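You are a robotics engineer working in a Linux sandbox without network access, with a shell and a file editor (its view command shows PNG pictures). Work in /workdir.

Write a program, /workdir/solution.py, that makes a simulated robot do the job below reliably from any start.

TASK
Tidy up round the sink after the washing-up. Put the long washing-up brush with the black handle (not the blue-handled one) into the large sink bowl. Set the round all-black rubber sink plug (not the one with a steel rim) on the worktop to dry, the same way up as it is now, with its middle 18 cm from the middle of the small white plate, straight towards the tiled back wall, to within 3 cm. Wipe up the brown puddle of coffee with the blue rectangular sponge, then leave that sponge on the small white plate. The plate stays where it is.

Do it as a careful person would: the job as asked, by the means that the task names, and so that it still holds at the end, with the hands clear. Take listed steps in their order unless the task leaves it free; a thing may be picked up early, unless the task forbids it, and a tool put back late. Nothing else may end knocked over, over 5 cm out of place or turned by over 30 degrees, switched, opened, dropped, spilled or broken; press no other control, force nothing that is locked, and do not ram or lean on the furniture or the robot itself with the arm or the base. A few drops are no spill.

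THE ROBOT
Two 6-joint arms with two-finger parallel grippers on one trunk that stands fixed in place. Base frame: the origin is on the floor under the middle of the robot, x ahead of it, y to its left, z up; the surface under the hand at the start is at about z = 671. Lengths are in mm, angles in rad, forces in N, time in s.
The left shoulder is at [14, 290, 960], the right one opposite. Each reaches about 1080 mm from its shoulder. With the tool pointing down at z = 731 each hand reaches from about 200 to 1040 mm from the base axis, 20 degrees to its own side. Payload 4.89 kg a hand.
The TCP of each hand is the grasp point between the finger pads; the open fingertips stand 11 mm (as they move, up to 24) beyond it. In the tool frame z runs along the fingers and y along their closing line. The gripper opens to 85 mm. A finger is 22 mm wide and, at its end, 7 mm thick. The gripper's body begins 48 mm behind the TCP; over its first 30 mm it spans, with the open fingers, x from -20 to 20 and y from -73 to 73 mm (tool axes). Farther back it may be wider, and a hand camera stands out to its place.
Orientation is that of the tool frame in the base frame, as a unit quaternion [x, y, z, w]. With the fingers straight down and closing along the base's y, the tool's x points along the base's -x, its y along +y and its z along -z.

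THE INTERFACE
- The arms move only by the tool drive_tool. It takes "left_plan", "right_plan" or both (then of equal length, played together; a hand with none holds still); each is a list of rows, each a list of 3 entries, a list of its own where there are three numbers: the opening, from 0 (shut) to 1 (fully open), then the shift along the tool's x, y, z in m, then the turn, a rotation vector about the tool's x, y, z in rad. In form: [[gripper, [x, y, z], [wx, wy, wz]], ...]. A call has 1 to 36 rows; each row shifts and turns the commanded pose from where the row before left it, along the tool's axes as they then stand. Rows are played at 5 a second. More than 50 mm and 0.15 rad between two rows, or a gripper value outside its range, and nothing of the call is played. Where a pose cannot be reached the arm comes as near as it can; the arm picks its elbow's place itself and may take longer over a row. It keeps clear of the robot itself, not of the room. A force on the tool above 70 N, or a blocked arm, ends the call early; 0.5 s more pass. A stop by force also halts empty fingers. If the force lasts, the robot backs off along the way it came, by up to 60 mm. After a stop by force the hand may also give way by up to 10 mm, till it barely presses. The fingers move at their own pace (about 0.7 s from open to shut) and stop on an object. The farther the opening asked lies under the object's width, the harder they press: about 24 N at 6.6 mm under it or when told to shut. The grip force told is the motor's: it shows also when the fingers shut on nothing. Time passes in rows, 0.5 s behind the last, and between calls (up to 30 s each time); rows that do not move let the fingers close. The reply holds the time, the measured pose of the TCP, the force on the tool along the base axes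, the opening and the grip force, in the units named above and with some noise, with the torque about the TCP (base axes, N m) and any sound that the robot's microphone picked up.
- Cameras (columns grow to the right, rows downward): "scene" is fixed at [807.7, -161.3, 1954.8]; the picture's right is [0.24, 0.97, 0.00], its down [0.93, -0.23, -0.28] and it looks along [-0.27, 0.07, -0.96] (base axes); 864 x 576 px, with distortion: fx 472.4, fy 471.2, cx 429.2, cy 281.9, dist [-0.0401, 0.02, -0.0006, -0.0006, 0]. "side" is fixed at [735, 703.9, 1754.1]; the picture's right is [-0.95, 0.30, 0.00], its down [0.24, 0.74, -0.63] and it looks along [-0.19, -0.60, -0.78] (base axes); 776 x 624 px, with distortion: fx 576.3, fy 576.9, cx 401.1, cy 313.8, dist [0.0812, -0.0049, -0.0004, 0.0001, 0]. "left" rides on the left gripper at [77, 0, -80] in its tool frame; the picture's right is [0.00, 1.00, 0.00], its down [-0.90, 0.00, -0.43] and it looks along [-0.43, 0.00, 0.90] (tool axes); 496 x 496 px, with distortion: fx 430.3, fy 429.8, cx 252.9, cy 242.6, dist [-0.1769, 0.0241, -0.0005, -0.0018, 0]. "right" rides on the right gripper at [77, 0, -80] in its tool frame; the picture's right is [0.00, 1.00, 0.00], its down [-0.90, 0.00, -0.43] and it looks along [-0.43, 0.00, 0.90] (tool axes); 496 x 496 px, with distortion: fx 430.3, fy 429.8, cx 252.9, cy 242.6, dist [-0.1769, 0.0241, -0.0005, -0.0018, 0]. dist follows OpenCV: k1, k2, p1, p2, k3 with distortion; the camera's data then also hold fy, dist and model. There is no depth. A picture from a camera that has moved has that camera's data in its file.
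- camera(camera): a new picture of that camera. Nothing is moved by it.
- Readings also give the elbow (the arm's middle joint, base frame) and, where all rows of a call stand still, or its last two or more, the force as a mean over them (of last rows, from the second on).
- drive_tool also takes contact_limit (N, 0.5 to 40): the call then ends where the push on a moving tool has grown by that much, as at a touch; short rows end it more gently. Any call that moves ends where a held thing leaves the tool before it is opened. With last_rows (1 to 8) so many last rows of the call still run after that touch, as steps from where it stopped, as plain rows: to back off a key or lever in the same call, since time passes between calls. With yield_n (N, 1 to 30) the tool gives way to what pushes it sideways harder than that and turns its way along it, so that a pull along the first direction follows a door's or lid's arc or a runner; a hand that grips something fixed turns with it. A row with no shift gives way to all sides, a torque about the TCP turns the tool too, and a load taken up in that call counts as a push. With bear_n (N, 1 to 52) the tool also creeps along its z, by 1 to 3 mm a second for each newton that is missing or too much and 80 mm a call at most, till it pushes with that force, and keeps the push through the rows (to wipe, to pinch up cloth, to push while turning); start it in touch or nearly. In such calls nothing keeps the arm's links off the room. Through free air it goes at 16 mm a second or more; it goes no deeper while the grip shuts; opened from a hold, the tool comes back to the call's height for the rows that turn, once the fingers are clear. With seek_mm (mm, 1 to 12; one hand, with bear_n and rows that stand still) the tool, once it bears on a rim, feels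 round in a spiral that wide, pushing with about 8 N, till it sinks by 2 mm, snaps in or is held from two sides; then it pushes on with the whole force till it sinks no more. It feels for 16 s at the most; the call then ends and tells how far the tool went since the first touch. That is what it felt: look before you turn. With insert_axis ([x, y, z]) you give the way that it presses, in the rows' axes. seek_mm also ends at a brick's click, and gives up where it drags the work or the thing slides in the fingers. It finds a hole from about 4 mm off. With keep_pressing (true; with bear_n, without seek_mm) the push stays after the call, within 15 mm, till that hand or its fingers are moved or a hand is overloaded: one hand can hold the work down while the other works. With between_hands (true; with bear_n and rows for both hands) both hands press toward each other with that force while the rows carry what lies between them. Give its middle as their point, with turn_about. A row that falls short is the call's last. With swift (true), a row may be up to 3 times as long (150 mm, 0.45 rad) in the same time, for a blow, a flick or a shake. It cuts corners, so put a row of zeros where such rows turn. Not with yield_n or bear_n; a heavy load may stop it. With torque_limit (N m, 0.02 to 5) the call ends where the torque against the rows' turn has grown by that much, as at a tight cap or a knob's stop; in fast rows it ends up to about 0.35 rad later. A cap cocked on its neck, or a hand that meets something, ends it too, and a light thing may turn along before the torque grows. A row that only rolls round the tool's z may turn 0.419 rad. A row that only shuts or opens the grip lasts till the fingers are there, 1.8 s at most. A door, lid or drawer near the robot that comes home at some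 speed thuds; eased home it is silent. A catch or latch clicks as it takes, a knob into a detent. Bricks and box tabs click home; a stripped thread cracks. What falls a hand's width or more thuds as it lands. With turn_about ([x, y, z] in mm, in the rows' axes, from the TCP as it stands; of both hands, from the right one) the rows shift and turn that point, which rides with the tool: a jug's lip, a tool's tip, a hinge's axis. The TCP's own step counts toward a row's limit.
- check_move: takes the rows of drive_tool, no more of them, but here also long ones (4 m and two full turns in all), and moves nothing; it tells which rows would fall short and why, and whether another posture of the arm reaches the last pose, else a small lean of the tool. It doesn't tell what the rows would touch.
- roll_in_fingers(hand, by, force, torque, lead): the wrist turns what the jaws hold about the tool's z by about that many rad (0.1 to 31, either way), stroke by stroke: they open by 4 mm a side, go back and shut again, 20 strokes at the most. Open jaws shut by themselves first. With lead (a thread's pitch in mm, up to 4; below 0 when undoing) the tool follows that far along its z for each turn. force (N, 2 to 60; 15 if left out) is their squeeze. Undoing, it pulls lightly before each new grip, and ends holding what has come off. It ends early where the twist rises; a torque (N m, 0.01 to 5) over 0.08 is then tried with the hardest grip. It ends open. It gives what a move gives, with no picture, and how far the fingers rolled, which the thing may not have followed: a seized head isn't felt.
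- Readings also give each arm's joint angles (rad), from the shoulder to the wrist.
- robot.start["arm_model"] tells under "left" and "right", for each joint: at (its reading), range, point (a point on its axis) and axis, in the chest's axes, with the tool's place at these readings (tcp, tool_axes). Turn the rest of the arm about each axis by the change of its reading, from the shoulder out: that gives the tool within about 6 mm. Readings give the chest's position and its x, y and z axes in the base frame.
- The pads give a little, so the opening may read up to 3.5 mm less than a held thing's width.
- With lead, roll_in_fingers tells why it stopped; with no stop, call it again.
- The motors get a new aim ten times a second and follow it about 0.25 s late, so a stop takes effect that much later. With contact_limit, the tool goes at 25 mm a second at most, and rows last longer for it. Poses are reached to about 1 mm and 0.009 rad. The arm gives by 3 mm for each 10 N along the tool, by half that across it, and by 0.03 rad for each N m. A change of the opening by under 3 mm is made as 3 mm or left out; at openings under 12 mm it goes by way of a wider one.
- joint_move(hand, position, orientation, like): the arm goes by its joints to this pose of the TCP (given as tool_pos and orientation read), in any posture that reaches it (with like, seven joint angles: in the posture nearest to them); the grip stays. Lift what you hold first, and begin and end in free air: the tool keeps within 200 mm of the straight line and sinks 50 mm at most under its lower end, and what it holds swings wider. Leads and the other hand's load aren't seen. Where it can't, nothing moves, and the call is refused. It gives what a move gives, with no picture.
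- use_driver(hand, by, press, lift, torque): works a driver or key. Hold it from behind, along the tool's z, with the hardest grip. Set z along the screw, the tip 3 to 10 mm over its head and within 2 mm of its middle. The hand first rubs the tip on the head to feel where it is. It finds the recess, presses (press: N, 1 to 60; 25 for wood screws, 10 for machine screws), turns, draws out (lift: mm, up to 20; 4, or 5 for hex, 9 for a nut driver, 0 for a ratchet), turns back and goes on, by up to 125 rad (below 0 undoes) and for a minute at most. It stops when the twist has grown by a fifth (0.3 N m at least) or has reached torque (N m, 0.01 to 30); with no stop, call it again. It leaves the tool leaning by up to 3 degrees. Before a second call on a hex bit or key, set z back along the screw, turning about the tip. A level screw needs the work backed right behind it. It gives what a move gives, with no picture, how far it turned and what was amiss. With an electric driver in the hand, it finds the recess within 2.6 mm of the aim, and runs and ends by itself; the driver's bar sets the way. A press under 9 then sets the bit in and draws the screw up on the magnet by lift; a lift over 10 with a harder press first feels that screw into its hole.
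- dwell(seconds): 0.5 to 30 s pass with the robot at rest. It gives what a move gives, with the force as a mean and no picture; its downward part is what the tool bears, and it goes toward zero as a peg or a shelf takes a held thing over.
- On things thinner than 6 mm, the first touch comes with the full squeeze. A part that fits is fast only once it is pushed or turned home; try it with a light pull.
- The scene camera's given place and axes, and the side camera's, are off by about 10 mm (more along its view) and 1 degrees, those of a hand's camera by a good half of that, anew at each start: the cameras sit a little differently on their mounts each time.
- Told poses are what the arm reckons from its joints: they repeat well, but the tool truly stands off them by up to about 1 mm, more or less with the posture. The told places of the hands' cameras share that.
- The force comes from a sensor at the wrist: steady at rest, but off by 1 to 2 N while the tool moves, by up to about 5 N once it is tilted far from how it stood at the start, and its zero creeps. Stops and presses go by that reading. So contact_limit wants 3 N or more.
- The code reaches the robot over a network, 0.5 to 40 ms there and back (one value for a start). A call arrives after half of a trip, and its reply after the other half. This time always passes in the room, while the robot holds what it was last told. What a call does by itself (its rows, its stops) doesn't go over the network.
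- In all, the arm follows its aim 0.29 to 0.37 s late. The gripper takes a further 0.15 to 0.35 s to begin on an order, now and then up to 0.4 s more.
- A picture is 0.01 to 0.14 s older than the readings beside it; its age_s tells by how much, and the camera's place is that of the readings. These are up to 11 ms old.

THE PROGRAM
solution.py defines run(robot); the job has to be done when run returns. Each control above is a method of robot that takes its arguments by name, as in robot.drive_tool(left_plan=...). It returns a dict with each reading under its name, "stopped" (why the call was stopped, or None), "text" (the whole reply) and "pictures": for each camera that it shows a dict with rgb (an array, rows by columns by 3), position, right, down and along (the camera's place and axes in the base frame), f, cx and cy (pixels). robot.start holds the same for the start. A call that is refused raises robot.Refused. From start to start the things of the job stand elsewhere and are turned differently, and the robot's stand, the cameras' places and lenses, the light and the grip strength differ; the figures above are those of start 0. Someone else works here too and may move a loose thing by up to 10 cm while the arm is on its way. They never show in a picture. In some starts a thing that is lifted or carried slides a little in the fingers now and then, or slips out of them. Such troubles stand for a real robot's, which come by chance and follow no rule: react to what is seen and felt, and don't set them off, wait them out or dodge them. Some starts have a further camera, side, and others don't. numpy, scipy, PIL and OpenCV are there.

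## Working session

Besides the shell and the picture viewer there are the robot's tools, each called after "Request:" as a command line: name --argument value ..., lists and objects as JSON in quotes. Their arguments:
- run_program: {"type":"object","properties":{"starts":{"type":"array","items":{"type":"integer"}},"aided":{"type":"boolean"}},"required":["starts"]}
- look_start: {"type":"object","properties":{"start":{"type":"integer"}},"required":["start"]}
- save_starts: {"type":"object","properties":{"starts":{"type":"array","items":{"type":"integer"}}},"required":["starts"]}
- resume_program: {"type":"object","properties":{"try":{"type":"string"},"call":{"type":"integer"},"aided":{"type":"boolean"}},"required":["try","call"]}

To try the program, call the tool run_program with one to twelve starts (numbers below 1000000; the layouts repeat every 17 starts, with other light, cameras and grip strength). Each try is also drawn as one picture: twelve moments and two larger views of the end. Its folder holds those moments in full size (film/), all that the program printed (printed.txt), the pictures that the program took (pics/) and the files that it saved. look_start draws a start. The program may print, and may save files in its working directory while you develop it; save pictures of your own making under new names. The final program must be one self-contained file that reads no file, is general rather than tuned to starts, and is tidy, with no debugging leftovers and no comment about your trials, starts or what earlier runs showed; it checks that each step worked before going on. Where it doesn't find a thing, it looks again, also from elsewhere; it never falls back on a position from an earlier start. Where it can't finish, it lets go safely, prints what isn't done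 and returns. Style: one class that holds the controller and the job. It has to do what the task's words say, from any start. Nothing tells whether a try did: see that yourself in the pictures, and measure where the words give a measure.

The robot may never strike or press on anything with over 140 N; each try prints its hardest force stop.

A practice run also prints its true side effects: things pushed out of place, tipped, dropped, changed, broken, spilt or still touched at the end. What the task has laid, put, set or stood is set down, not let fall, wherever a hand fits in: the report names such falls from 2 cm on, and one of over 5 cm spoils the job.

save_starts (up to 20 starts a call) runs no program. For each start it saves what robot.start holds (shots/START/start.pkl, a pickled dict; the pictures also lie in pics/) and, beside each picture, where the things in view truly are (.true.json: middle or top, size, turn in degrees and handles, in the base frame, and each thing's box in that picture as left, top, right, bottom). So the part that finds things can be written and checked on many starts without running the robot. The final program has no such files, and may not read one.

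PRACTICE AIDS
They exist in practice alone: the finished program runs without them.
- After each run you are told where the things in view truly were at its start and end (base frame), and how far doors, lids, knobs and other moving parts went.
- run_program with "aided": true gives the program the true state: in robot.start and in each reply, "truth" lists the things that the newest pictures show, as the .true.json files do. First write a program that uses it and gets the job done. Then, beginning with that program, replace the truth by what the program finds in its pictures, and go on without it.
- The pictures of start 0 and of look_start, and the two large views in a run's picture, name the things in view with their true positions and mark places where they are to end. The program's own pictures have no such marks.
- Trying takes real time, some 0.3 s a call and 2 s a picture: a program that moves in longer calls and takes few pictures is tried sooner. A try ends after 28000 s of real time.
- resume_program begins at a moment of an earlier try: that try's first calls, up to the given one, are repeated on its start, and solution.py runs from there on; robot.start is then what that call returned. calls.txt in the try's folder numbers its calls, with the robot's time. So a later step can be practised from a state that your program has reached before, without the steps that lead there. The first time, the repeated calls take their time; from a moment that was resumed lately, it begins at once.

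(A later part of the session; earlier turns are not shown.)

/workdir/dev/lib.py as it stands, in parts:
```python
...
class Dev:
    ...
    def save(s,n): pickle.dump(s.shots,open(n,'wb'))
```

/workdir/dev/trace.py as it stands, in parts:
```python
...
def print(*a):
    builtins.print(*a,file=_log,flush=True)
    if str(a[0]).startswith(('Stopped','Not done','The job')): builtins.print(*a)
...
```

Request:
run_program --starts '[1712,1713,1714,1715,1716,24680,57721,161803,333334,602214,707106,866025]'

```text
start 1712: the program ran to its end; ended at 200 s after 108 calls; force stops 0; side effects: none; picture: runs/034_start1712/film.png
truly, at the start (base frame, mm): dish brush middle [933.0, -138.0, 937.0], turned -90.0 degrees; large sink bowl top [600.0, -266.0, 667.0], turned -90.0 degrees; rubber stopper middle [945.0, -339.0, 924.0], turned -90.0 degrees; left worktop top [600.0, 370.0, 910.0], turned -90.0 degrees; blue sponge middle [430.0, 50.0, 923.0]; side plate top [509.0, 419.0, 916.0], turned -90.0 degrees; side plate middle [509.0, 419.0, 920.0], turned -90.0 degrees; lid middle [864.0, 14.0, 1039.0], turned -50.0 degrees; rinse aid bottle middle [864.0, 14.0, 977.0], turned -50.0 degrees; top drawer middle [613.0, 332.0, 780.0], slid to 0.0 (shut 0.0, open 477.0); tap spout middle [815.0, -493.0, 1259.0], turned to 0.0 degrees (shut -42.0, open 42.0)
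truly, at the end (base frame, mm): dish brush middle [608.0, -257.0, 690.0], turned -87.0 degrees; large sink bowl top [600.0, -266.0, 667.0], turned -90.0 degrees; rubber stopper middle [692.0, 420.0, 924.0], turned -13.0 degrees; left worktop top [600.0, 370.0, 910.0], turned -90.0 degrees; blue sponge middle [510.0, 419.0, 929.0]; side plate top [509.0, 419.0, 916.0], turned -90.0 degrees; side plate middle [509.0, 419.0, 920.0], turned -90.0 degrees
truly, parts that move: top drawer slides from 0 (shut) to 477 (open) mm: 0 at the start, 0 to 0 on the way, 0 at the end; tap spout turns from -42 (shut) to 42 (open) degrees: 0 at the start, 0 to 0 on the way, 0 at the end; tap lever turns from 0 (shut) to 28 (open) degrees: 0 at the start, 0 to 0 on the way, 0 at the end; tap heat control turns from 0 (shut) to 60 (open) degrees: 0 at the start, 0 to 0 on the way, 0 at the end; second drawer slides from 0 (shut) to 477 (open) mm: 0 at the start, 0 to 0 on the way, 0 at the end
The job is done.

start 1713: the program ran to its end; ended at 245 s after 133 calls; force stops 0; side effects: none; picture: runs/034_start1713/film.png
truly, at the start (base frame, mm): dish brush middle [883.0, -138.0, 937.0], turned -90.0 degrees; large sink bowl top [550.0, -266.0, 667.0], turned -90.0 degrees; rubber stopper middle [895.0, -339.0, 924.0], turned -90.0 degrees; left worktop top [550.0, 370.0, 910.0], turned -90.0 degrees; blue sponge middle [380.0, 50.0, 923.0]; side plate top [512.0, 487.0, 916.0], turned -90.0 degrees; tap spout middle [765.0, -493.0, 1259.0], turned to 0.0 degrees (shut -42.0, open 42.0); side plate middle [512.0, 487.0, 920.0], turned -90.0 degrees; lid middle [814.0, 14.0, 1039.0], turned -50.0 degrees; rinse aid bottle middle [814.0, 14.0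, 977.0], turned -50.0 degrees
truly, at the end (base frame, mm): dish brush middle [561.0, -256.0, 690.0], turned -86.0 degrees; large sink bowl top [550.0, -266.0, 667.0], turned -90.0 degrees; rubber stopper middle [695.0, 487.0, 924.0], turned 4.0 degrees; left worktop top [550.0, 370.0, 910.0], turned -90.0 degrees; blue sponge middle [512.0, 486.0, 929.0]; side plate top [512.0, 487.0, 916.0], turned -90.0 degrees; side plate middle [512.0, 487.0, 920.0], turned -90.0 degrees; tap spout middle [765.0, -493.0, 1259.0], turned to 0.0 degrees (shut -42.0, open 42.0)
truly, parts that move: tap spout turns from -42 (shut) to 42 (open) degrees: 0 at the start, 0 to 0 on the way, 0 at the end; top drawer slides from 0 (shut) to 477 (open) mm: 0 at the start, 0 to 0 on the way, 0 at the end; tap lever turns from 0 (shut) to 28 (open) degrees: 0 at the start, 0 to 0 on the way, 0 at the end; tap heat control turns from 0 (shut) to 60 (open) degrees: 0 at the start, 0 to 0 on the way, 0 at the end; left sink cupboard door turns from 0 (shut) to 108 (open) degrees: 0 at the start, 0 to 0 on the way, 0 at the end; second drawer slides from 0 (shut) to 477 (open) mm: 0 at the start, 0 to 0 on the way, 0 at the end
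The job is done.

start 1714: the program ran to its end; ended at 192 s after 108 calls; force stops 0; side effects: none; picture: runs/034_start1714/film.png
truly, at the start (base frame, mm): dish brush middle [883.0, -188.0, 937.0], turned -90.0 degrees; large sink bowl top [550.0, -316.0, 667.0], turned -90.0 degrees; rubber stopper middle [895.0, -389.0, 924.0], turned -90.0 degrees; left worktop top [550.0, 320.0, 910.0], turned -90.0 degrees; blue sponge middle [380.0, 0.0, 923.0]; side plate top [420.0, 282.0, 916.0], turned -90.0 degrees; tap spout middle [765.0, -543.0, 1259.0], turned to 0.0 degrees (shut -42.0, open 42.0); side plate middle [420.0, 282.0, 920.0], turned -90.0 degrees; lid middle [814.0, -36.0, 1039.0], turned -50.0 degrees; rinse aid bottle middle [814.0, -36.0, 977.0], turned -50.0 degrees; tap lever middle [844.0, -594.0, 1027.0], turned to 0.0 degrees (shut 0.0, open 28.0); straw brush middle [907.0, -177.0, 913.0], turned -87.0 degrees; tap heat control middle [845.0, -588.0, 997.0], turned to 0.0 degrees (shut 0.0, open 60.0); brush dish middle [871.0, -70.0, 922.0], turned -90.0 degrees
truly, at the end (base frame, mm): dish brush middle [560.0, -305.0, 690.0], turned -89.0 degrees; large sink bowl top [550.0, -316.0, 667.0], turned -90.0 degrees; rubber stopper middle [604.0, 283.0, 924.0], turned -6.0 degrees; left worktop top [550.0, 320.0, 910.0], turned -90.0 degrees; blue sponge middle [420.0, 281.0, 929.0]; side plate top [420.0, 282.0, 916.0], turned -90.0 degrees; side plate middle [420.0, 282.0, 920.0], turned -90.0 degrees; tap spout middle [765.0, -543.0, 1259.0], turned to 0.0 degrees (shut -42.0, open 42.0)
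truly, parts that move: tap spout turns from -42 (shut) to 42 (open) degrees: 0 at the start, 0 to 0 on the way, 0 at the end; tap lever turns from 0 (shut) to 28 (open) degrees: 0 at the start, 0 to 0 on the way, 0 at the end; tap heat control turns from 0 (shut) to 60 (open) degrees: 0 at the start, 0 to 0 on the way, 0 at the end; top drawer slides from 0 (shut) to 477 (open) mm: 0 at the start, 0 to 0 on the way, 0 at the end; second drawer slides from 0 (shut) to 477 (open) mm: 0 at the start, 0 to 0 on the way, 0 at the end
The job is done.

start 1715: the program ran to its end; ended at 220 s after 125 calls; force stops 0; side effects: none; picture: runs/034_start1715/film.png
truly, at the start (base frame, mm): dish brush middle [883.0, -88.0, 937.0], turned -90.0 degrees; large sink bowl top [550.0, -216.0, 667.0], turned -90.0 degrees; rubber stopper middle [895.0, -289.0, 924.0], turned -90.0 degrees; left worktop top [550.0, 420.0, 910.0], turned -90.0 degrees; blue sponge middle [380.0, 100.0, 923.0]; side plate top [508.0, 480.0, 916.0], turned -90.0 degrees; side plate middle [508.0, 480.0, 920.0], turned -90.0 degrees; tap spout middle [765.0, -442.0, 1259.0], turned to 0.0 degrees (shut -42.0, open 42.0); lid middle [814.0, 64.0, 1039.0], turned -50.0 degrees; rinse aid bottle middle [814.0, 64.0, 977.0], turned -50.0 degrees; top drawer middle [563.0, 382.0, 780.0], slid to 0.0 (shut 0.0, open 477.0)
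truly, at the end (base frame, mm): dish brush middle [563.0, -205.0, 690.0], turned -88.0 degrees; large sink bowl top [550.0, -216.0, 667.0], turned -90.0 degrees; rubber stopper middle [689.0, 481.0, 924.0], turned 25.0 degrees; left worktop top [550.0, 420.0, 910.0], turned -90.0 degrees; blue sponge middle [508.0, 479.0, 929.0]; side plate top [508.0, 480.0, 916.0], turned -90.0 degrees; side plate middle [508.0, 480.0, 920.0], turned -90.0 degrees; tap spout middle [765.0, -442.0, 1259.0], turned to 0.0 degrees (shut -42.0, open 42.0)
truly, parts that move: tap spout turns from -42 (shut) to 42 (open) degrees: 0 at the start, 0 to 0 on the way, 0 at the end; top drawer slides from 0 (shut) to 477 (open) mm: 0 at the start, 0 to 0 on the way, 0 at the end; tap lever turns from 0 (shut) to 28 (open) degrees: 0 at the start, 0 to 0 on the way, 0 at the end; tap heat control turns from 0 (shut) to 60 (open) degrees: 0 at the start, 0 to 0 on the way, 0 at the end; left sink cupboard door turns from 0 (shut) to 108 (open) degrees: 0 at the start, 0 to 0 on the way, 0 at the end; second drawer slides from 0 (shut) to 477 (open) mm: 0 at the start, 0 to 0 on the way, 0 at the end
The job is done.

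start 1716: the program ran to its end; ended at 226 s after 123 calls; force stops 0; side effects: none; picture: runs/034_start1716/film.png
truly, at the start (base frame, mm): dish brush middle [883.0, -88.0, 937.0], turned -90.0 degrees; large sink bowl top [550.0, -216.0, 667.0], turned -90.0 degrees; rubber stopper middle [895.0, -289.0, 924.0], turned -90.0 degrees; left worktop top [550.0, 420.0, 910.0], turned -90.0 degrees; blue sponge middle [380.0, 100.0, 923.0]; side plate top [507.0, 558.0, 916.0], turned -90.0 degrees; side plate middle [507.0, 558.0, 920.0], turned -90.0 degrees; tap spout middle [765.0, -442.0, 1259.0], turned to 0.0 degrees (shut -42.0, open 42.0); kitchen roll middle [860.0, 620.0, 1025.0], turned -90.0 degrees; lid middle [814.0, 64.0, 1039.0], turned -50.0 degrees; rinse aid bottle middle [814.0, 64.0, 977.0], turned -50.0 degrees
truly, at the end (base frame, mm): dish brush middle [558.0, -208.0, 690.0], turned -88.0 degrees; large sink bowl top [550.0, -216.0, 667.0], turned -90.0 degrees; rubber stopper middle [687.0, 556.0, 924.0], turned 30.0 degrees; left worktop top [550.0, 420.0, 910.0], turned -90.0 degrees; blue sponge middle [507.0, 557.0, 929.0]; side plate top [507.0, 558.0, 916.0], turned -90.0 degrees; side plate middle [507.0, 558.0, 920.0], turned -90.0 degrees; tap spout middle [765.0, -442.0, 1259.0], turned to 0.0 degrees (shut -42.0, open 42.0)
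truly, parts that move: tap spout turns from -42 (shut) to 42 (open) degrees: 0 at the start, 0 to 0 on the way, 0 at the end; tap lever turns from 0 (shut) to 28 (open) degrees: 0 at the start, 0 to 0 on the way, 0 at the end; tap heat control turns from 0 (shut) to 60 (open) degrees: 0 at the start, 0 to 0 on the way, 0 at the end; left sink cupboard door turns from 0 (shut) to 108 (open) degrees: 0 at the start, 0 to 0 on the way, 0 at the end; second drawer slides from 0 (shut) to 477 (open) mm: 0 at the start, 0 to 0 on the way, 0 at the end
The job is done.

start 24680: the program ran to its end; ended at 325 s after 169 calls; force stops 0; side effects: none; picture: runs/034_start24680/film.png
truly, at the start (base frame, mm): dish brush middle [883.0, -138.0, 937.0], turned -90.0 degrees; large sink bowl top [550.0, -266.0, 667.0], turned -90.0 degrees; rubber stopper middle [895.0, -339.0, 924.0], turned -90.0 degrees; left worktop top [550.0, 370.0, 910.0], turned -90.0 degrees; blue sponge middle [380.0, 50.0, 923.0]; side plate top [512.0, 487.0, 916.0], turned -90.0 degrees; lid middle [814.0, 14.0, 1039.0], turned -50.0 degrees; side plate middle [512.0, 487.0, 920.0], turned -90.0 degrees; rinse aid bottle middle [814.0, 14.0, 977.0], turned -50.0 degrees; tap spout middle [765.0, -492.0, 1259.0], turned to 0.0 degrees (shut -42.0, open 42.0); top drawer middle [563.0, 332.0, 780.0], slid to 0.0 (shut 0.0, open 477.0); brush dish middle [871.0, -20.0, 922.0], turned -90.0 degrees; straw brush middle [907.0, -126.0, 913.0], turned -87.0 degrees
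truly, at the end (base frame, mm): dish brush middle [556.0, -267.0, 680.0], turned -49.0 degrees; large sink bowl top [550.0, -266.0, 667.0], turned -90.0 degrees; rubber stopper middle [693.0, 486.0, 924.0], turned 5.0 degrees; left worktop top [550.0, 370.0, 910.0], turned -90.0 degrees; blue sponge middle [512.0, 486.0, 929.0]; side plate top [512.0, 487.0, 916.0], turned -90.0 degrees; side plate middle [512.0, 487.0, 920.0], turned -90.0 degrees; tap spout middle [765.0, -492.0, 1259.0], turned to 0.0 degrees (shut -42.0, open 42.0)
truly, parts that move: tap spout turns from -42 (shut) to 42 (open) degrees: 0 at the start, 0 to 0 on the way, 0 at the end; top drawer slides from 0 (shut) to 477 (open) mm: 0 at the start, 0 to 0 on the way, 0 at the end; tap lever turns from 0 (shut) to 28 (open) degrees: 0 at the start, 0 to 0 on the way, 0 at the end; tap heat control turns from 0 (shut) to 60 (open) degrees: 0 at the start, 0 to 0 on the way, 0 at the end; left sink cupboard door turns from 0 (shut) to 108 (open) degrees: 0 at the start, 0 to 0 on the way, 0 at the end; second drawer slides from 0 (shut) to 477 (open) mm: 0 at the start, 0 to 0 on the way, 0 at the end
The job is done.

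start 57721: the program ran to its end; ended at 226 s after 123 calls; force stops 0; side effects: none; picture: runs/034_start57721/film.png
truly, at the start (base frame, mm): dish brush middle [883.0, -88.0, 937.0], turned -90.0 degrees; large sink bowl top [550.0, -216.0, 667.0], turned -90.0 degrees; rubber stopper middle [895.0, -289.0, 924.0], turned -90.0 degrees; left worktop top [550.0, 420.0, 910.0], turned -90.0 degrees; blue sponge middle [380.0, 100.0, 923.0]; side plate top [488.0, 559.0, 916.0], turned -90.0 degrees; side plate middle [488.0, 559.0, 920.0], turned -90.0 degrees; tap spout middle [765.0, -443.0, 1259.0], turned to 0.0 degrees (shut -42.0, open 42.0); lid middle [814.0, 64.0, 1039.0], turned -50.0 degrees
truly, at the end (base frame, mm): dish brush middle [570.0, -201.0, 690.0], turned -91.0 degrees; large sink bowl top [550.0, -216.0, 667.0], turned -90.0 degrees; rubber stopper middle [668.0, 556.0, 924.0], turned 31.0 degrees; left worktop top [550.0, 420.0, 910.0], turned -90.0 degrees; blue sponge middle [487.0, 559.0, 929.0]; side plate top [488.0, 559.0, 916.0], turned -90.0 degrees; side plate middle [488.0, 559.0, 920.0], turned -90.0 degrees; tap spout middle [765.0, -443.0, 1259.0], turned to 0.0 degrees (shut -42.0, open 42.0)
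truly, parts that move: tap spout turns from -42 (shut) to 42 (open) degrees: 0 at the start, 0 to 0 on the way, 0 at the end; tap lever turns from 0 (shut) to 28 (open) degrees: 0 at the start, 0 to 0 on the way, 0 at the end; tap heat control turns from 0 (shut) to 60 (open) degrees: 0 at the start, 0 to 0 on the way, 0 at the end
The job is done.

start 161803: the program ran to its end; ended at 227 s after 124 calls; force stops 0; side effects: none; picture: runs/034_start161803/film.png
truly, at the start (base frame, mm): dish brush middle [883.0, -188.0, 937.0], turned -90.0 degrees; large sink bowl top [550.0, -316.0, 667.0], turned -90.0 degrees; rubber stopper middle [895.0, -389.0, 924.0], turned -90.0 degrees; left worktop top [550.0, 320.0, 910.0], turned -90.0 degrees; blue sponge middle [380.0, 0.0, 923.0]; side plate top [420.0, 282.0, 916.0], turned -90.0 degrees; side plate middle [420.0, 282.0, 920.0], turned -90.0 degrees; tap spout middle [765.0, -542.0, 1259.0], turned to 0.0 degrees (shut -42.0, open 42.0); lid middle [814.0, -36.0, 1039.0], turned -50.0 degrees
truly, at the end (base frame, mm): dish brush middle [567.0, -305.0, 690.0], turned -87.0 degrees; large sink bowl top [550.0, -316.0, 667.0], turned -90.0 degrees; rubber stopper middle [602.0, 281.0, 924.0], turned 5.0 degrees; left worktop top [550.0, 320.0, 910.0], turned -90.0 degrees; blue sponge middle [420.0, 281.0, 929.0]; side plate top [420.0, 282.0, 916.0], turned -90.0 degrees; side plate middle [420.0, 282.0, 920.0], turned -90.0 degrees; tap spout middle [765.0, -542.0, 1259.0], turned to 0.0 degrees (shut -42.0, open 42.0)
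truly, parts that move: tap spout turns from -42 (shut) to 42 (open) degrees: 0 at the start, 0 to 0 on the way, 0 at the end; tap lever turns from 0 (shut) to 28 (open) degrees: 0 at the start, 0 to 0 on the way, 0 at the end; tap heat control turns from 0 (shut) to 60 (open) degrees: 0 at the start, 0 to 0 on the way, 0 at the end
The job is done.

start 333334: the program ran to its end; ended at 227 s after 123 calls; force stops 0; side effects: none; picture: runs/034_start333334/film.png
truly, at the start (base frame, mm): dish brush middle [883.0, -88.0, 937.0], turned -90.0 degrees; large sink bowl top [550.0, -216.0, 667.0], turned -90.0 degrees; rubber stopper middle [895.0, -289.0, 924.0], turned -90.0 degrees; left worktop top [550.0, 420.0, 910.0], turned -90.0 degrees; blue sponge middle [380.0, 100.0, 923.0]; side plate top [508.0, 480.0, 916.0], turned -90.0 degrees; side plate middle [508.0, 480.0, 920.0], turned -90.0 degrees; lid middle [814.0, 64.0, 1039.0], turned -50.0 degrees; tap spout middle [765.0, -443.0, 1259.0], turned to 0.0 degrees (shut -42.0, open 42.0); rinse aid bottle middle [814.0, 64.0, 977.0], turned -50.0 degrees
truly, at the end (base frame, mm): dish brush middle [558.0, -207.0, 690.0], turned -88.0 degrees; large sink bowl top [550.0, -216.0, 667.0], turned -90.0 degrees; rubber stopper middle [689.0, 479.0, 924.0], turned 26.0 degrees; left worktop top [550.0, 420.0, 910.0], turned -90.0 degrees; blue sponge middle [509.0, 479.0, 929.0]; side plate top [508.0, 480.0, 916.0], turned -90.0 degrees; side plate middle [508.0, 480.0, 920.0], turned -90.0 degrees; tap spout middle [765.0, -443.0, 1259.0], turned to 0.0 degrees (shut -42.0, open 42.0)
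truly, parts that move: tap spout turns from -42 (shut) to 42 (open) degrees: 0 at the start, 0 to 0 on the way, 0 at the end; tap lever turns from 0 (shut) to 28 (open) degrees: 0 at the start, 0 to 0 on the way, 0 at the end; tap heat control turns from 0 (shut) to 60 (open) degrees: 0 at the start, 0 to 0 on the way, 0 at the end
The job is done.

start 602214: the program ran to its end; ended at 234 s after 123 calls; force stops 0; side effects: none; picture: runs/034_start602214/film.png
truly, at the start (base frame, mm): dish brush middle [883.0, -88.0, 937.0], turned -90.0 degrees; large sink bowl top [550.0, -216.0, 667.0], turned -90.0 degrees; rubber stopper middle [895.0, -289.0, 924.0], turned -90.0 degrees; left worktop top [550.0, 420.0, 910.0], turned -90.0 degrees; blue sponge middle [380.0, 100.0, 923.0]; side plate top [488.0, 559.0, 916.0], turned -90.0 degrees; side plate middle [488.0, 559.0, 920.0], turned -90.0 degrees; tap spout middle [765.0, -442.0, 1259.0], turned to 0.0 degrees (shut -42.0, open 42.0); top drawer middle [563.0, 382.0, 780.0], slid to 0.0 (shut 0.0, open 477.0)
truly, at the end (base frame, mm): dish brush middle [562.0, -205.0, 690.0], turned -90.0 degrees; large sink bowl top [550.0, -216.0, 667.0], turned -90.0 degrees; rubber stopper middle [667.0, 557.0, 924.0], turned 31.0 degrees; left worktop top [550.0, 420.0, 910.0], turned -90.0 degrees; blue sponge middle [487.0, 558.0, 929.0]; side plate top [488.0, 559.0, 916.0], turned -90.0 degrees; side plate middle [488.0, 559.0, 920.0], turned -90.0 degrees; tap spout middle [765.0, -442.0, 1259.0], turned to 0.0 degrees (shut -42.0, open 42.0)
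truly, parts that move: tap spout turns from -42 (shut) to 42 (open) degrees: 0 at the start, 0 to 0 on the way, 0 at the end; top drawer slides from 0 (shut) to 477 (open) mm: 0 at the start, 0 to 0 on the way, 0 at the end; tap lever turns from 0 (shut) to 28 (open) degrees: 0 at the start, 0 to 0 on the way, 0 at the end; tap heat control turns from 0 (shut) to 60 (open) degrees: 0 at the start, 0 to 0 on the way, 0 at the end
The job is done.

start 707106: the program ran to its end; ended at 198 s after 108 calls; force stops 0; side effects: none; picture: runs/034_start707106/film.png
truly, at the start (base frame, mm): dish brush middle [883.0, -188.0, 937.0], turned -90.0 degrees; large sink bowl top [550.0, -316.0, 667.0], turned -90.0 degrees; rubber stopper middle [895.0, -389.0, 924.0], turned -90.0 degrees; left worktop top [550.0, 320.0, 910.0], turned -90.0 degrees; blue sponge middle [380.0, 0.0, 923.0]; side plate top [476.0, 397.0, 916.0], turned -90.0 degrees; side plate middle [476.0, 397.0, 920.0], turned -90.0 degrees; lid middle [814.0, -36.0, 1039.0], turned -50.0 degrees; rinse aid bottle middle [814.0, -36.0, 977.0], turned -50.0 degrees
truly, at the end (base frame, mm): dish brush middle [561.0, -307.0, 690.0], turned -84.0 degrees; large sink bowl top [550.0, -316.0, 667.0], turned -90.0 degrees; rubber stopper middle [657.0, 396.0, 924.0], turned -1.0 degrees; left worktop top [550.0, 320.0, 910.0], turned -90.0 degrees; blue sponge middle [476.0, 396.0, 929.0]; side plate top [476.0, 397.0, 916.0], turned -90.0 degrees; side plate middle [476.0, 397.0, 920.0], turned -90.0 degrees; tap spout middle [765.0, -543.0, 1259.0], turned to 0.0 degrees (shut -42.0, open 42.0)
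truly, parts that move: tap spout turns from -42 (shut) to 42 (open) degrees: 0 at the start, 0 to 0 on the way, 0 at the end; tap lever turns from 0 (shut) to 28 (open) degrees: 0 at the start, 0 to 0 on the way, 0 at the end; tap heat control turns from 0 (shut) to 60 (open) degrees: 0 at the start, 0 to 0 on the way, 0 at the end; left sink cupboard door turns from 0 (shut) to 108 (open) degrees: 0 at the start, 0 to 0 on the way, 0 at the end; second drawer slides from 0 (shut) to 477 (open) mm: 0 at the start, 0 to 0 on the way, 0 at the end
The job is done.

start 866025: the program ran to its end; ended at 198 s after 108 calls; force stops 0; side effects: none; picture: runs/034_start866025/film.png
truly, at the start (base frame, mm): dish brush middle [883.0, -188.0, 937.0], turned -90.0 degrees; large sink bowl top [550.0, -316.0, 667.0], turned -90.0 degrees; rubber stopper middle [895.0, -389.0, 924.0], turned -90.0 degrees; left worktop top [550.0, 320.0, 910.0], turned -90.0 degrees; blue sponge middle [380.0, 0.0, 923.0]; side plate top [431.0, 458.0, 916.0], turned -90.0 degrees; lid middle [814.0, -36.0, 1039.0], turned -50.0 degrees; tap spout middle [765.0, -543.0, 1259.0], turned to 0.0 degrees (shut -42.0, open 42.0); rinse aid bottle middle [814.0, -36.0, 977.0], turned -50.0 degrees; side plate middle [431.0, 458.0, 920.0], turned -90.0 degrees; straw brush middle [907.0, -177.0, 913.0], turned -87.0 degrees; brush dish middle [871.0, -70.0, 922.0], turned -90.0 degrees; tap lever middle [844.0, -594.0, 1027.0], turned to 0.0 degrees (shut 0.0, open 28.0); pan brush middle [924.0, -120.0, 922.0], turned -89.0 degrees
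truly, at the end (base frame, mm): dish brush middle [561.0, -308.0, 690.0], turned -89.0 degrees; large sink bowl top [550.0, -316.0, 667.0], turned -90.0 degrees; rubber stopper middle [611.0, 457.0, 924.0], turned 0.0 degrees; left worktop top [550.0, 320.0, 910.0], turned -90.0 degrees; blue sponge middle [431.0, 457.0, 929.0]; side plate top [431.0, 458.0, 916.0], turned -90.0 degrees; side plate middle [431.0, 458.0, 920.0], turned -90.0 degrees; tap spout middle [765.0, -543.0, 1259.0], turned to 0.0 degrees (shut -42.0, open 42.0)
truly, parts that move: tap spout turns from -42 (shut) to 42 (open) degrees: 0 at the start, 0 to 0 on the way, 0 at the end; tap lever turns from 0 (shut) to 28 (open) degrees: 0 at the start, 0 to 0 on the way, 0 at the end; top drawer slides from 0 (shut) to 477 (open) mm: 0 at the start, 0 to 0 on the way, 0 at the end; tap heat control turns from 0 (shut) to 60 (open) degrees: 0 at the start, 0 to 0 on the way, 0 at the end; second drawer slides from 0 (shut) to 477 (open) mm: 0 at the start, 0 to 0 on the way, 0 at the end
The job is done.
```

```bash
cd /workdir; cat > dev/ends.py <<'E'
import glob,os,sys
from PIL import Image, ImageDraw
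ds=sorted(glob.glob(f'/workdir/runs/{sys.argv[1]}_*'))
W=220; tiles=[]
for d in ds:
    L=[l.split() for l in open(d+'/calls.txt') if l.strip() and l.split()[0].isdigit()]
    print(f"{os.path.basename(d):18s}",''.join('C' if l[3]=='camera' else '.' for l in L)[16:])
    ps=sorted(p for p in glob.glob(d+'/pics/*.png') if '_left' in p or '_right' in p)
    brush=[p for p in ps if '_right' in p][-1]
    for p in (brush,ps[-3],ps[-1]):
        t=Image.open(p).convert('RGB').resize((W,W))
        ImageDraw.Draw(t).text((3,3),os.path.basename(d)[9:]+' '+os.path.basename(p)[:3],fill=(255,0,0))
        tiles.append(t)
C=9
im=Image.new('RGB',(W*C,W*((len(tiles)+C-1)//C)))
for i,t in enumerate(tiles): im.paste(t,((i%C)*W,(i//C)*W))
im.save(sys.argv[2])
E
python3 dev/ends.py 033 zend33.png; python3 dev/ends.py 034 zend34.png
```

```text
033_start1700      C.C.C.C.C.C..C............C.C..C.C..C..........C.C.C.C.C..............C.....C.C.C.C.C.C.C.C..
033_start1701      C.C.C.C.C.C..C...........C.C.C..C.C..C..........C.C.C.C.C..............C.....C.C.C.C.C.C.C.C..
033_start1702      C.C.C.C.C.C..C...........C.C..C.C..C..........C.C.C.C.C..............C.....C.C.C.C.C.C.C.C..
033_start1703      C.C.C.C.C.C..C...........C.C..C.C..C..........C.C.C.C.C..............C.....C.C.C.C.C.C.C.C..
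033_start1704      C.C.C.C.C.C..C...........C.C..C.C..C..........C.C..C.........C.C.C.C.C..............C.....C.C.C.C.C.C.C.C..
033_start1705      C.C.C.C.C.C..C.............C.C..C.C..C...........C.C.C.C.C..............C.....C.C.C.C.C.C.C.C..
033_start1706      C.C.C.C.C.C..C............C.C..C.C..C..........C.C..C.........C.C.C.C.C..............C.....C.C.C.C.C.C.C.C..
033_start1707      C.C.C.C.C.C..C...........C.C..C.C..C..........C.C.C.C.C..............C.....C.C.C.C.C.C.C.C..
033_start1708      C.C.C.C.C.C..C...........C.C..C.C..C..........C.C.C.C.C..............C.....C.C.C.C.C.C.C.C..
033_start1709      C.C.C.C.C.C..C...........C.C..C.C..C..........C.C.C.C.C..............C.....C.C.C.C.C.C.C.C..
033_start1710      C.C.C.C.C.C..C...........C.C..C.C..C..........C.C.C.C.C...............C.....C.C.C.C.C.C.C.C..
033_start1711      C.C.C.C.C.C..C...........C.C..C.C..C..........C.C.C.C.C..............C.....C.C.C.C.C.C.C.C..
034_start161803    C.C.C.C.C.C..C......C.C.C..C............C.C..C.C..C...........C.C.C.C.C..............C.....C.C.C.C.C.C.C.C..
034_start1712      C.C.C.C.C.C..C...........C.C..C.C..C..........C.C.C.C.C..............C.....C.C.C.C.C.C.C.C..
034_start1713      C.C.C.C.C.C..C...........C.C..C.C..C...........C.C..C...C.C..C.........C.C.C.C.C..............C.....C.C.C.C.C.C.C.C..
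034_start1714      C.C.C.C.C.C..C...........C.C..C.C..C..........C.C.C.C.C..............C.....C.C.C.C.C.C.C.C..
034_start1715      C.C.C.C.C.C..C...........C.C..C.C..C..........C.C..C..........C.C.C.C.C...............C.....C.C.C.C.C.C.C.C..
034_start1716      C.C.C.C.C.C..C...........C.C..C.C..C..........C.C..C.........C.C.C.C.C..............C.....C.C.C.C.C.C.C.C..
034_start24680     C.C.C.C.C.C..C......C.C.C..C........C.C.........C.............C.C..C.C..C..........C.C..C...C.C..C.........C.C.C.C.C..............C.....C.C.C.C.C.C.C.C..
034_start333334    C.C.C.C.C.C..C...........C.C..C.C..C..........C.C..C.........C.C.C.C.C..............C.....C.C.C.C.C.C.C.C..
034_start57721     C.C.C.C.C.C..C...........C.C..C.C..C..........C.C..C.........C.C.C.C.C..............C.....C.C.C.C.C.C.C.C..
034_start602214    C.C.C.C.C.C..C...........C.C..C.C..C..........C.C..C.........C.C.C.C.C..............C.....C.C.C.C.C.C.C.C..
034_start707106    C.C.C.C.C.C..C...........C.C..C.C..C..........C.C.C.C.C..............C.....C.C.C.C.C.C.C.C..
034_start866025    C.C.C.C.C.C..C...........C.C..C.C..C..........C.C.C.C.C..............C.....C.C.C.C.C.C.C.C..
```

View /workdir/zend33.png

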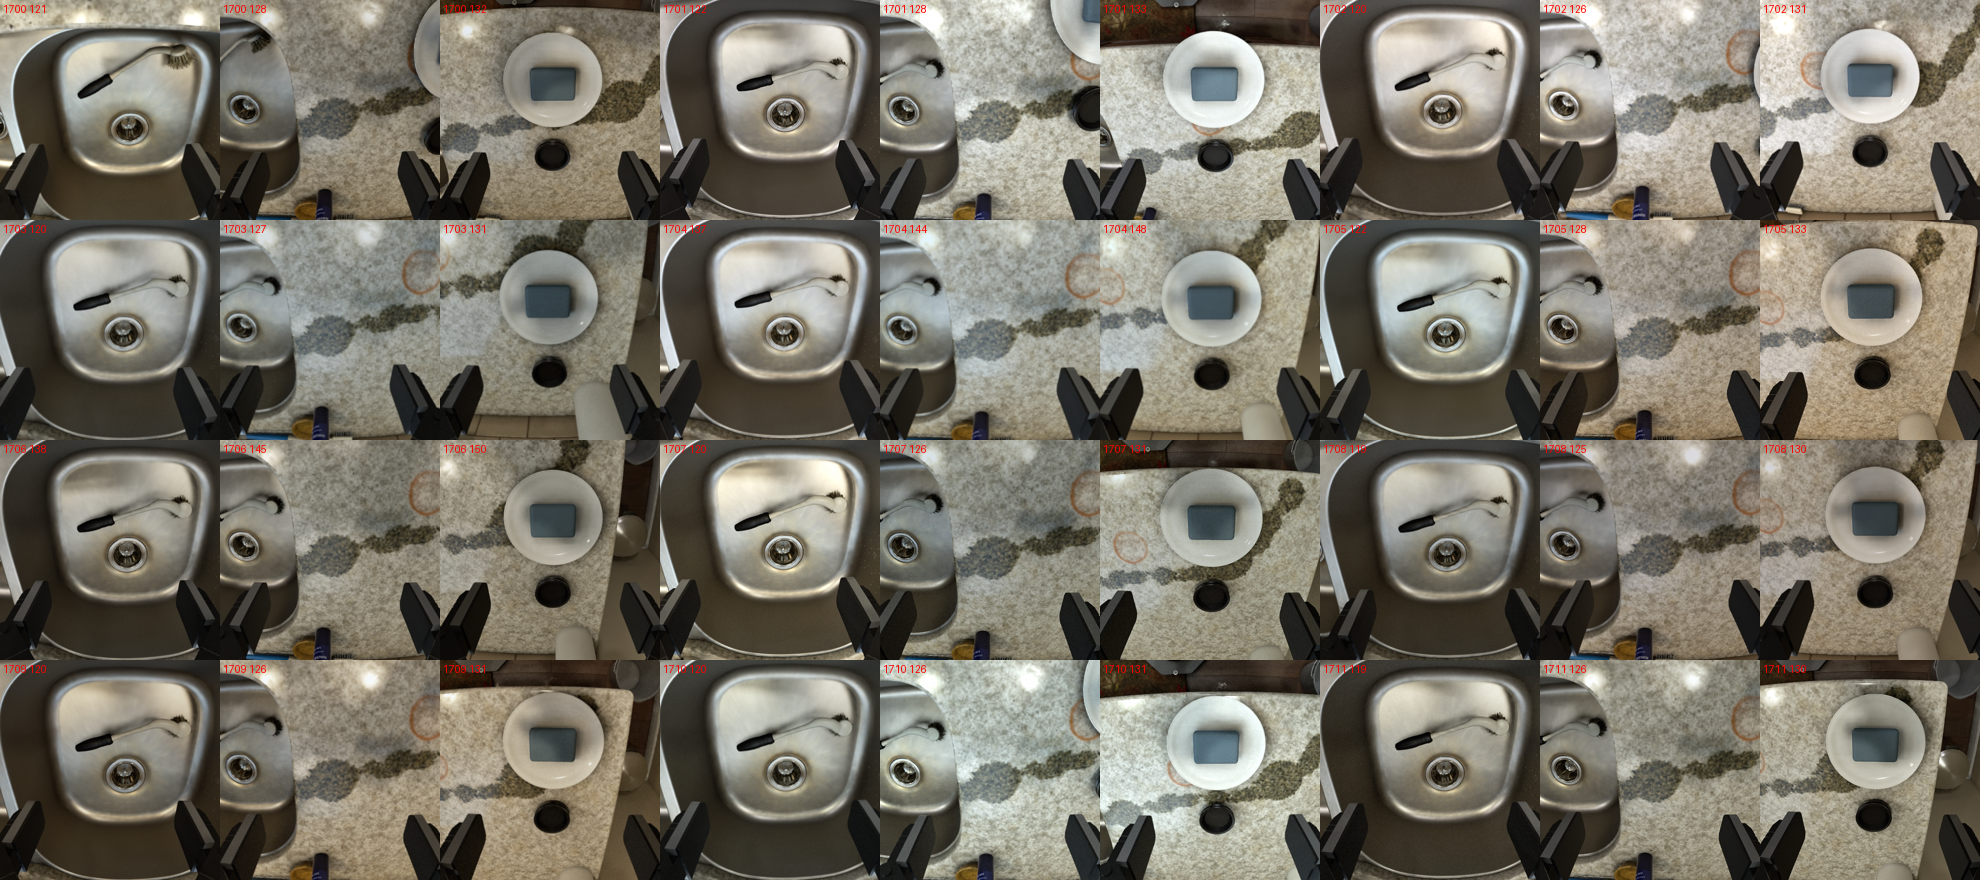

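View /workdir/zend34.png

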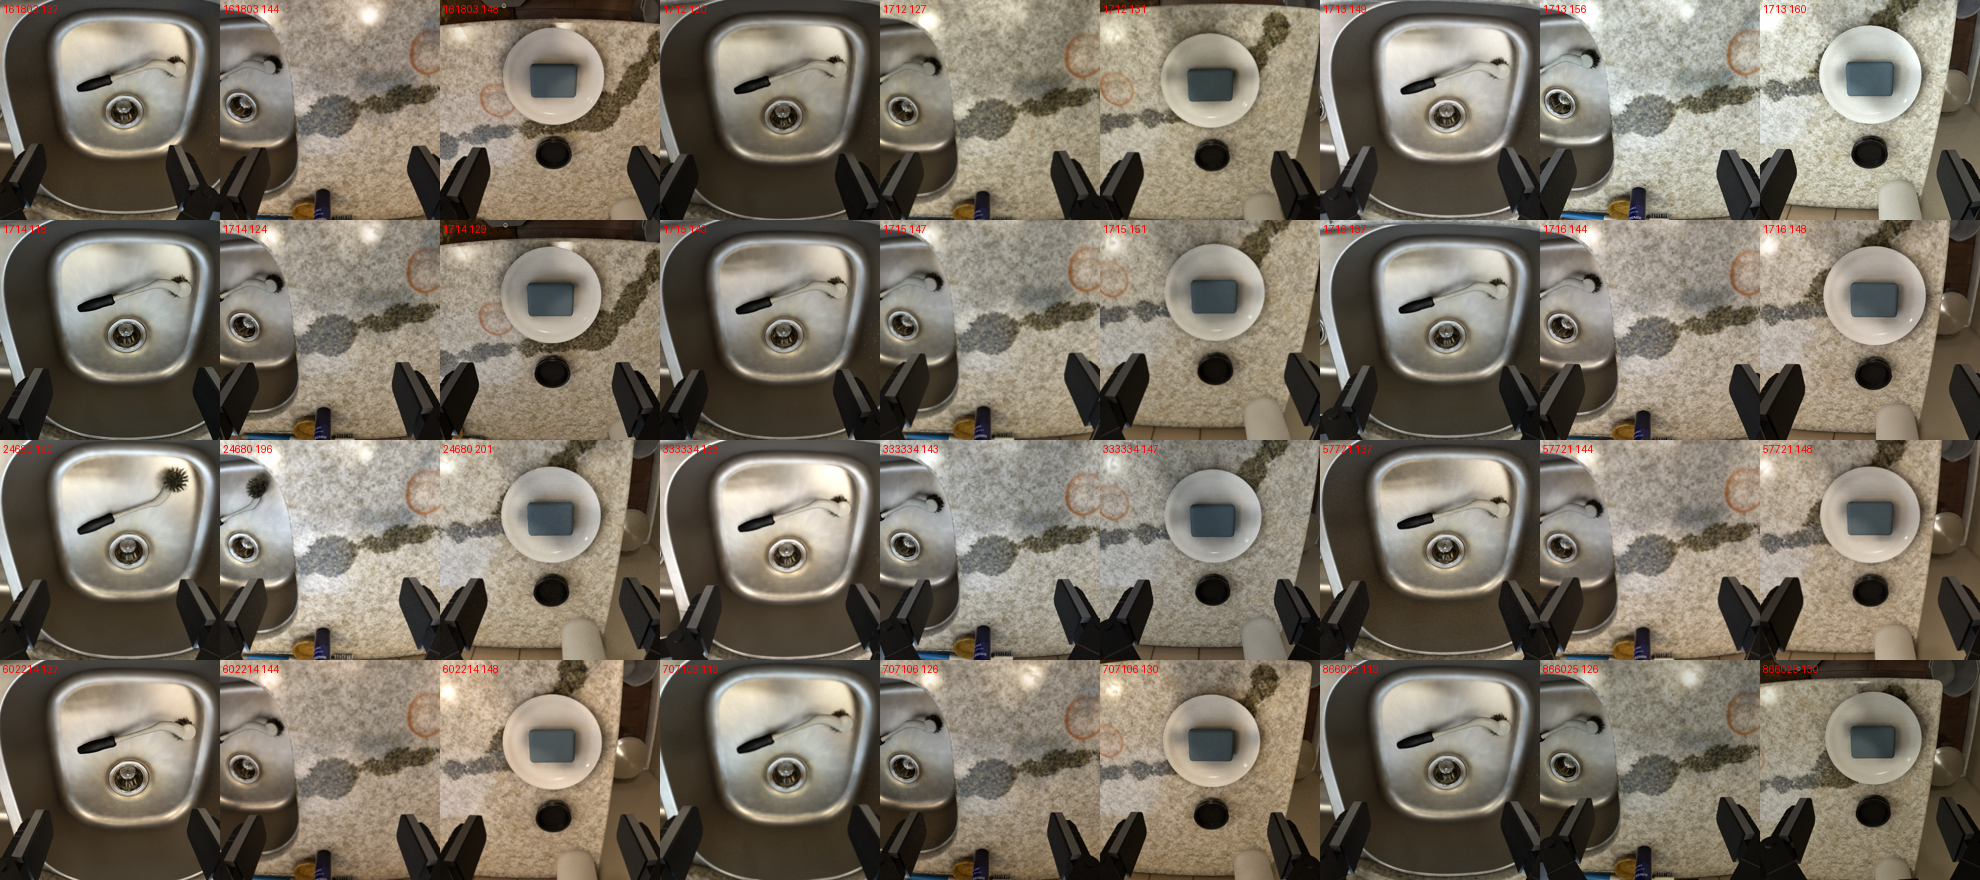

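```bash
cd /workdir; python3 - <<'E'
import glob,os
from PIL import Image, ImageDraw
def pics(d): return sorted(p for p in glob.glob(f'runs/{d}/pics/*.png') if ('_left' in p or '_right' in p) and not os.path.basename(p).startswith('000'))
rows=[('034_start161803',10,19),('034_start24680',10,19),('034_start24680',20,29),('034_start1713',14,23)]
W=220
im=Image.new('RGB',(W*9,W*len(rows)))
for r,(d,a,b) in enumerate(rows):
    for c,p in enumerate(pics(d)[a:b]):
        t=Image.open(p).convert('RGB').resize((W,W))
        ImageDraw.Draw(t).text((3,3),d[9:]+' '+os.path.basename(p)[:-4],fill=(255,0,0))
        im.paste(t,(c*W,r*W))
im.save('ztrouble.png')
for d in ['033_start1700','033_start1702','033_start1705','034_start161803','034_start24680','034_start1713','033_start1710','034_start1715']:
    L=[l.split() for l in open(f'runs/{d}/calls.txt') if l.strip() and l.split()[0].isdigit()]
    t=[float(l[1]) for l in L]
    print(d,' '.join(f'[C{l[0]}]' if l[3]=='camera' else f"{t[i]-t[i-1]:.1f}" for i,l in enumerate(L) if i>27 and i<len(L)-18))
E
```

```text
033_start1700 1.3 [C30] 3.5 1.5 1.8 1.9 2.4 2.3 3.5 1.2 1.2 1.3 1.6 4.1 [C43] 4.2 [C45] 2.0 2.6 [C48] 5.4 [C50] 1.8 1.4 [C53] 2.7 1.4 1.5 1.9 6.6 3.4 1.3 1.4 6.0 2.7 [C64] 2.4 [C66] 1.4 [C68] 4.2 [C70] 1.7 [C72] 2.7 2.4 1.5 1.3 3.2 2.7 1.3 2.8 1.1 2.7 1.6 2.3 1.8 2.5 [C87] 1.2 3.2 1.5 1.3
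033_start1702 1.3 [C30] 3.4 1.5 1.6 1.8 2.3 2.2 4.4 1.5 1.2 1.4 4.1 [C42] 3.8 [C44] 1.6 2.3 [C47] 4.9 [C49] 1.9 1.2 [C52] 2.7 1.4 1.5 1.7 6.4 3.4 1.5 1.2 6.1 2.3 [C63] 2.6 [C65] 1.1 [C67] 4.2 [C69] 1.6 [C71] 2.6 2.3 1.4 1.5 3.0 2.6 1.3 2.6 1.0 2.7 1.4 2.3 1.4 2.7 [C86] 1.1 3.0 1.4 1.3
033_start1705 1.3 [C30] 3.7 0.8 1.5 1.6 1.8 2.3 2.2 3.9 1.7 1.4 1.3 1.4 4.1 [C44] 4.1 [C46] 1.9 2.2 [C49] 5.2 [C51] 2.0 3.1 [C54] 2.8 0.8 1.5 1.4 1.8 6.9 3.4 1.2 1.3 6.1 2.0 [C66] 2.8 [C68] 1.1 [C70] 4.1 [C72] 1.6 [C74] 2.7 1.7 1.4 1.5 3.0 2.6 1.0 2.7 1.0 2.7 1.4 3.0 1.6 2.7 [C89] 1.1 2.9 1.7 1.2
034_start161803 1.3 [C30] 3.5 1.4 1.6 1.5 1.3 6.0 [C37] 7.1 [C39] 1.3 [C41] 2.4 1.3 [C44] 3.5 1.7 1.7 1.8 2.4 2.2 4.2 1.7 1.4 1.3 1.5 4.1 [C57] 3.8 [C59] 2.3 2.5 [C62] 5.1 [C64] 2.2 1.3 [C67] 2.7 0.9 1.3 1.5 1.8 6.6 3.4 1.3 1.3 6.2 2.2 [C79] 2.5 [C81] 1.2 [C83] 4.1 [C85] 1.7 [C87] 2.6 1.9 1.5 1.5 2.8 2.7 1.1 2.7 1.0 2.7 1.5 2.5 1.7 2.5 [C102] 1.1 3.0 2.1 1.3
034_start24680 1.2 [C30] 3.4 1.3 1.9 1.5 1.4 6.1 [C37] 6.5 [C39] 2.2 [C41] 3.5 1.3 [C44] 3.5 0.9 1.4 1.7 1.6 1.5 1.5 4.7 [C53] 3.8 [C55] 3.5 5.2 4.4 0.9 1.4 1.6 1.4 1.5 5.1 [C65] 3.7 5.3 4.3 0.9 1.5 1.7 2.3 2.2 5.0 1.5 1.2 1.5 4.7 [C79] 3.4 [C81] 1.8 2.3 [C84] 5.0 [C86] 1.7 3.1 [C89] 2.7 1.2 1.5 1.8 5.6 3.3 1.4 1.3 5.7 3.1 [C100] 4.2 [C102] 1.7 1.3 [C105] 1.3 1.9 3.7 [C109] 4.4 [C111] 2.1 1.2 [C114] 2.7 1.5 1.5 2.5 3.3 1.0 1.3 1.7 4.7 [C124] 3.5 [C126] 1.3 [C128] 4.2 [C130] 1.7 [C132] 2.6 1.7 1.4 1.5 3.0 2.5 1.1 2.5 1.0 2.5 1.5 3.0 1.5 2.9 [C147] 1.1 3.2 2.1 1.3
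034_start1713 1.3 [C30] 3.6 1.5 1.7 1.8 2.4 2.3 4.6 1.3 1.3 1.5 4.1 [C42] 3.4 [C44] 1.9 2.3 [C47] 5.0 [C49] 1.9 3.1 [C52] 2.8 0.9 1.3 1.5 1.8 5.6 3.4 1.3 1.2 5.8 3.1 [C64] 4.2 [C66] 1.9 1.3 [C69] 1.4 1.7 3.7 [C73] 4.5 [C75] 1.7 1.3 [C78] 2.7 1.5 1.5 2.5 3.3 1.3 1.2 1.8 4.7 [C88] 3.5 [C90] 1.4 [C92] 4.2 [C94] 1.7 [C96] 2.7 2.5 1.5 1.5 3.1 2.5 1.1 2.7 1.1 2.7 1.5 3.1 1.7 2.8 [C111] 1.1 3.1 2.1 1.3
033_start1710 1.3 [C30] 3.5 1.5 1.6 1.8 2.3 2.1 4.3 1.4 1.3 1.6 4.1 [C42] 4.6 [C44] 2.2 2.5 [C47] 5.0 [C49] 1.9 1.2 [C52] 2.6 1.3 1.4 1.7 4.5 3.3 1.2 1.3 5.9 2.4 [C63] 2.2 [C65] 1.3 [C67] 4.1 [C69] 1.6 [C71] 2.6 0.9 1.6 1.5 1.4 3.0 2.7 1.0 2.7 1.1 2.6 1.5 2.2 1.5 2.7 [C87] 1.1 3.0 1.5 1.2
034_start1715 1.2 [C30] 3.5 1.4 1.6 1.7 2.3 2.2 4.4 1.4 1.2 1.6 4.1 [C42] 3.7 [C44] 1.5 2.3 [C47] 4.1 [C49] 1.9 1.2 [C52] 2.6 1.4 1.5 1.7 6.4 3.4 1.2 1.2 5.7 3.0 [C63] 4.4 [C65] 1.9 1.3 [C68] 2.6 0.8 1.2 1.4 2.4 3.4 1.4 1.2 1.6 4.7 [C79] 3.0 [C81] 1.3 [C83] 4.1 [C85] 1.6 [C87] 2.6 0.8 1.4 1.4 1.4 3.1 2.4 1.1 2.4 1.0 2.4 1.4 2.8 1.6 3.1 [C103] 1.0 3.1 1.4 1.2
```

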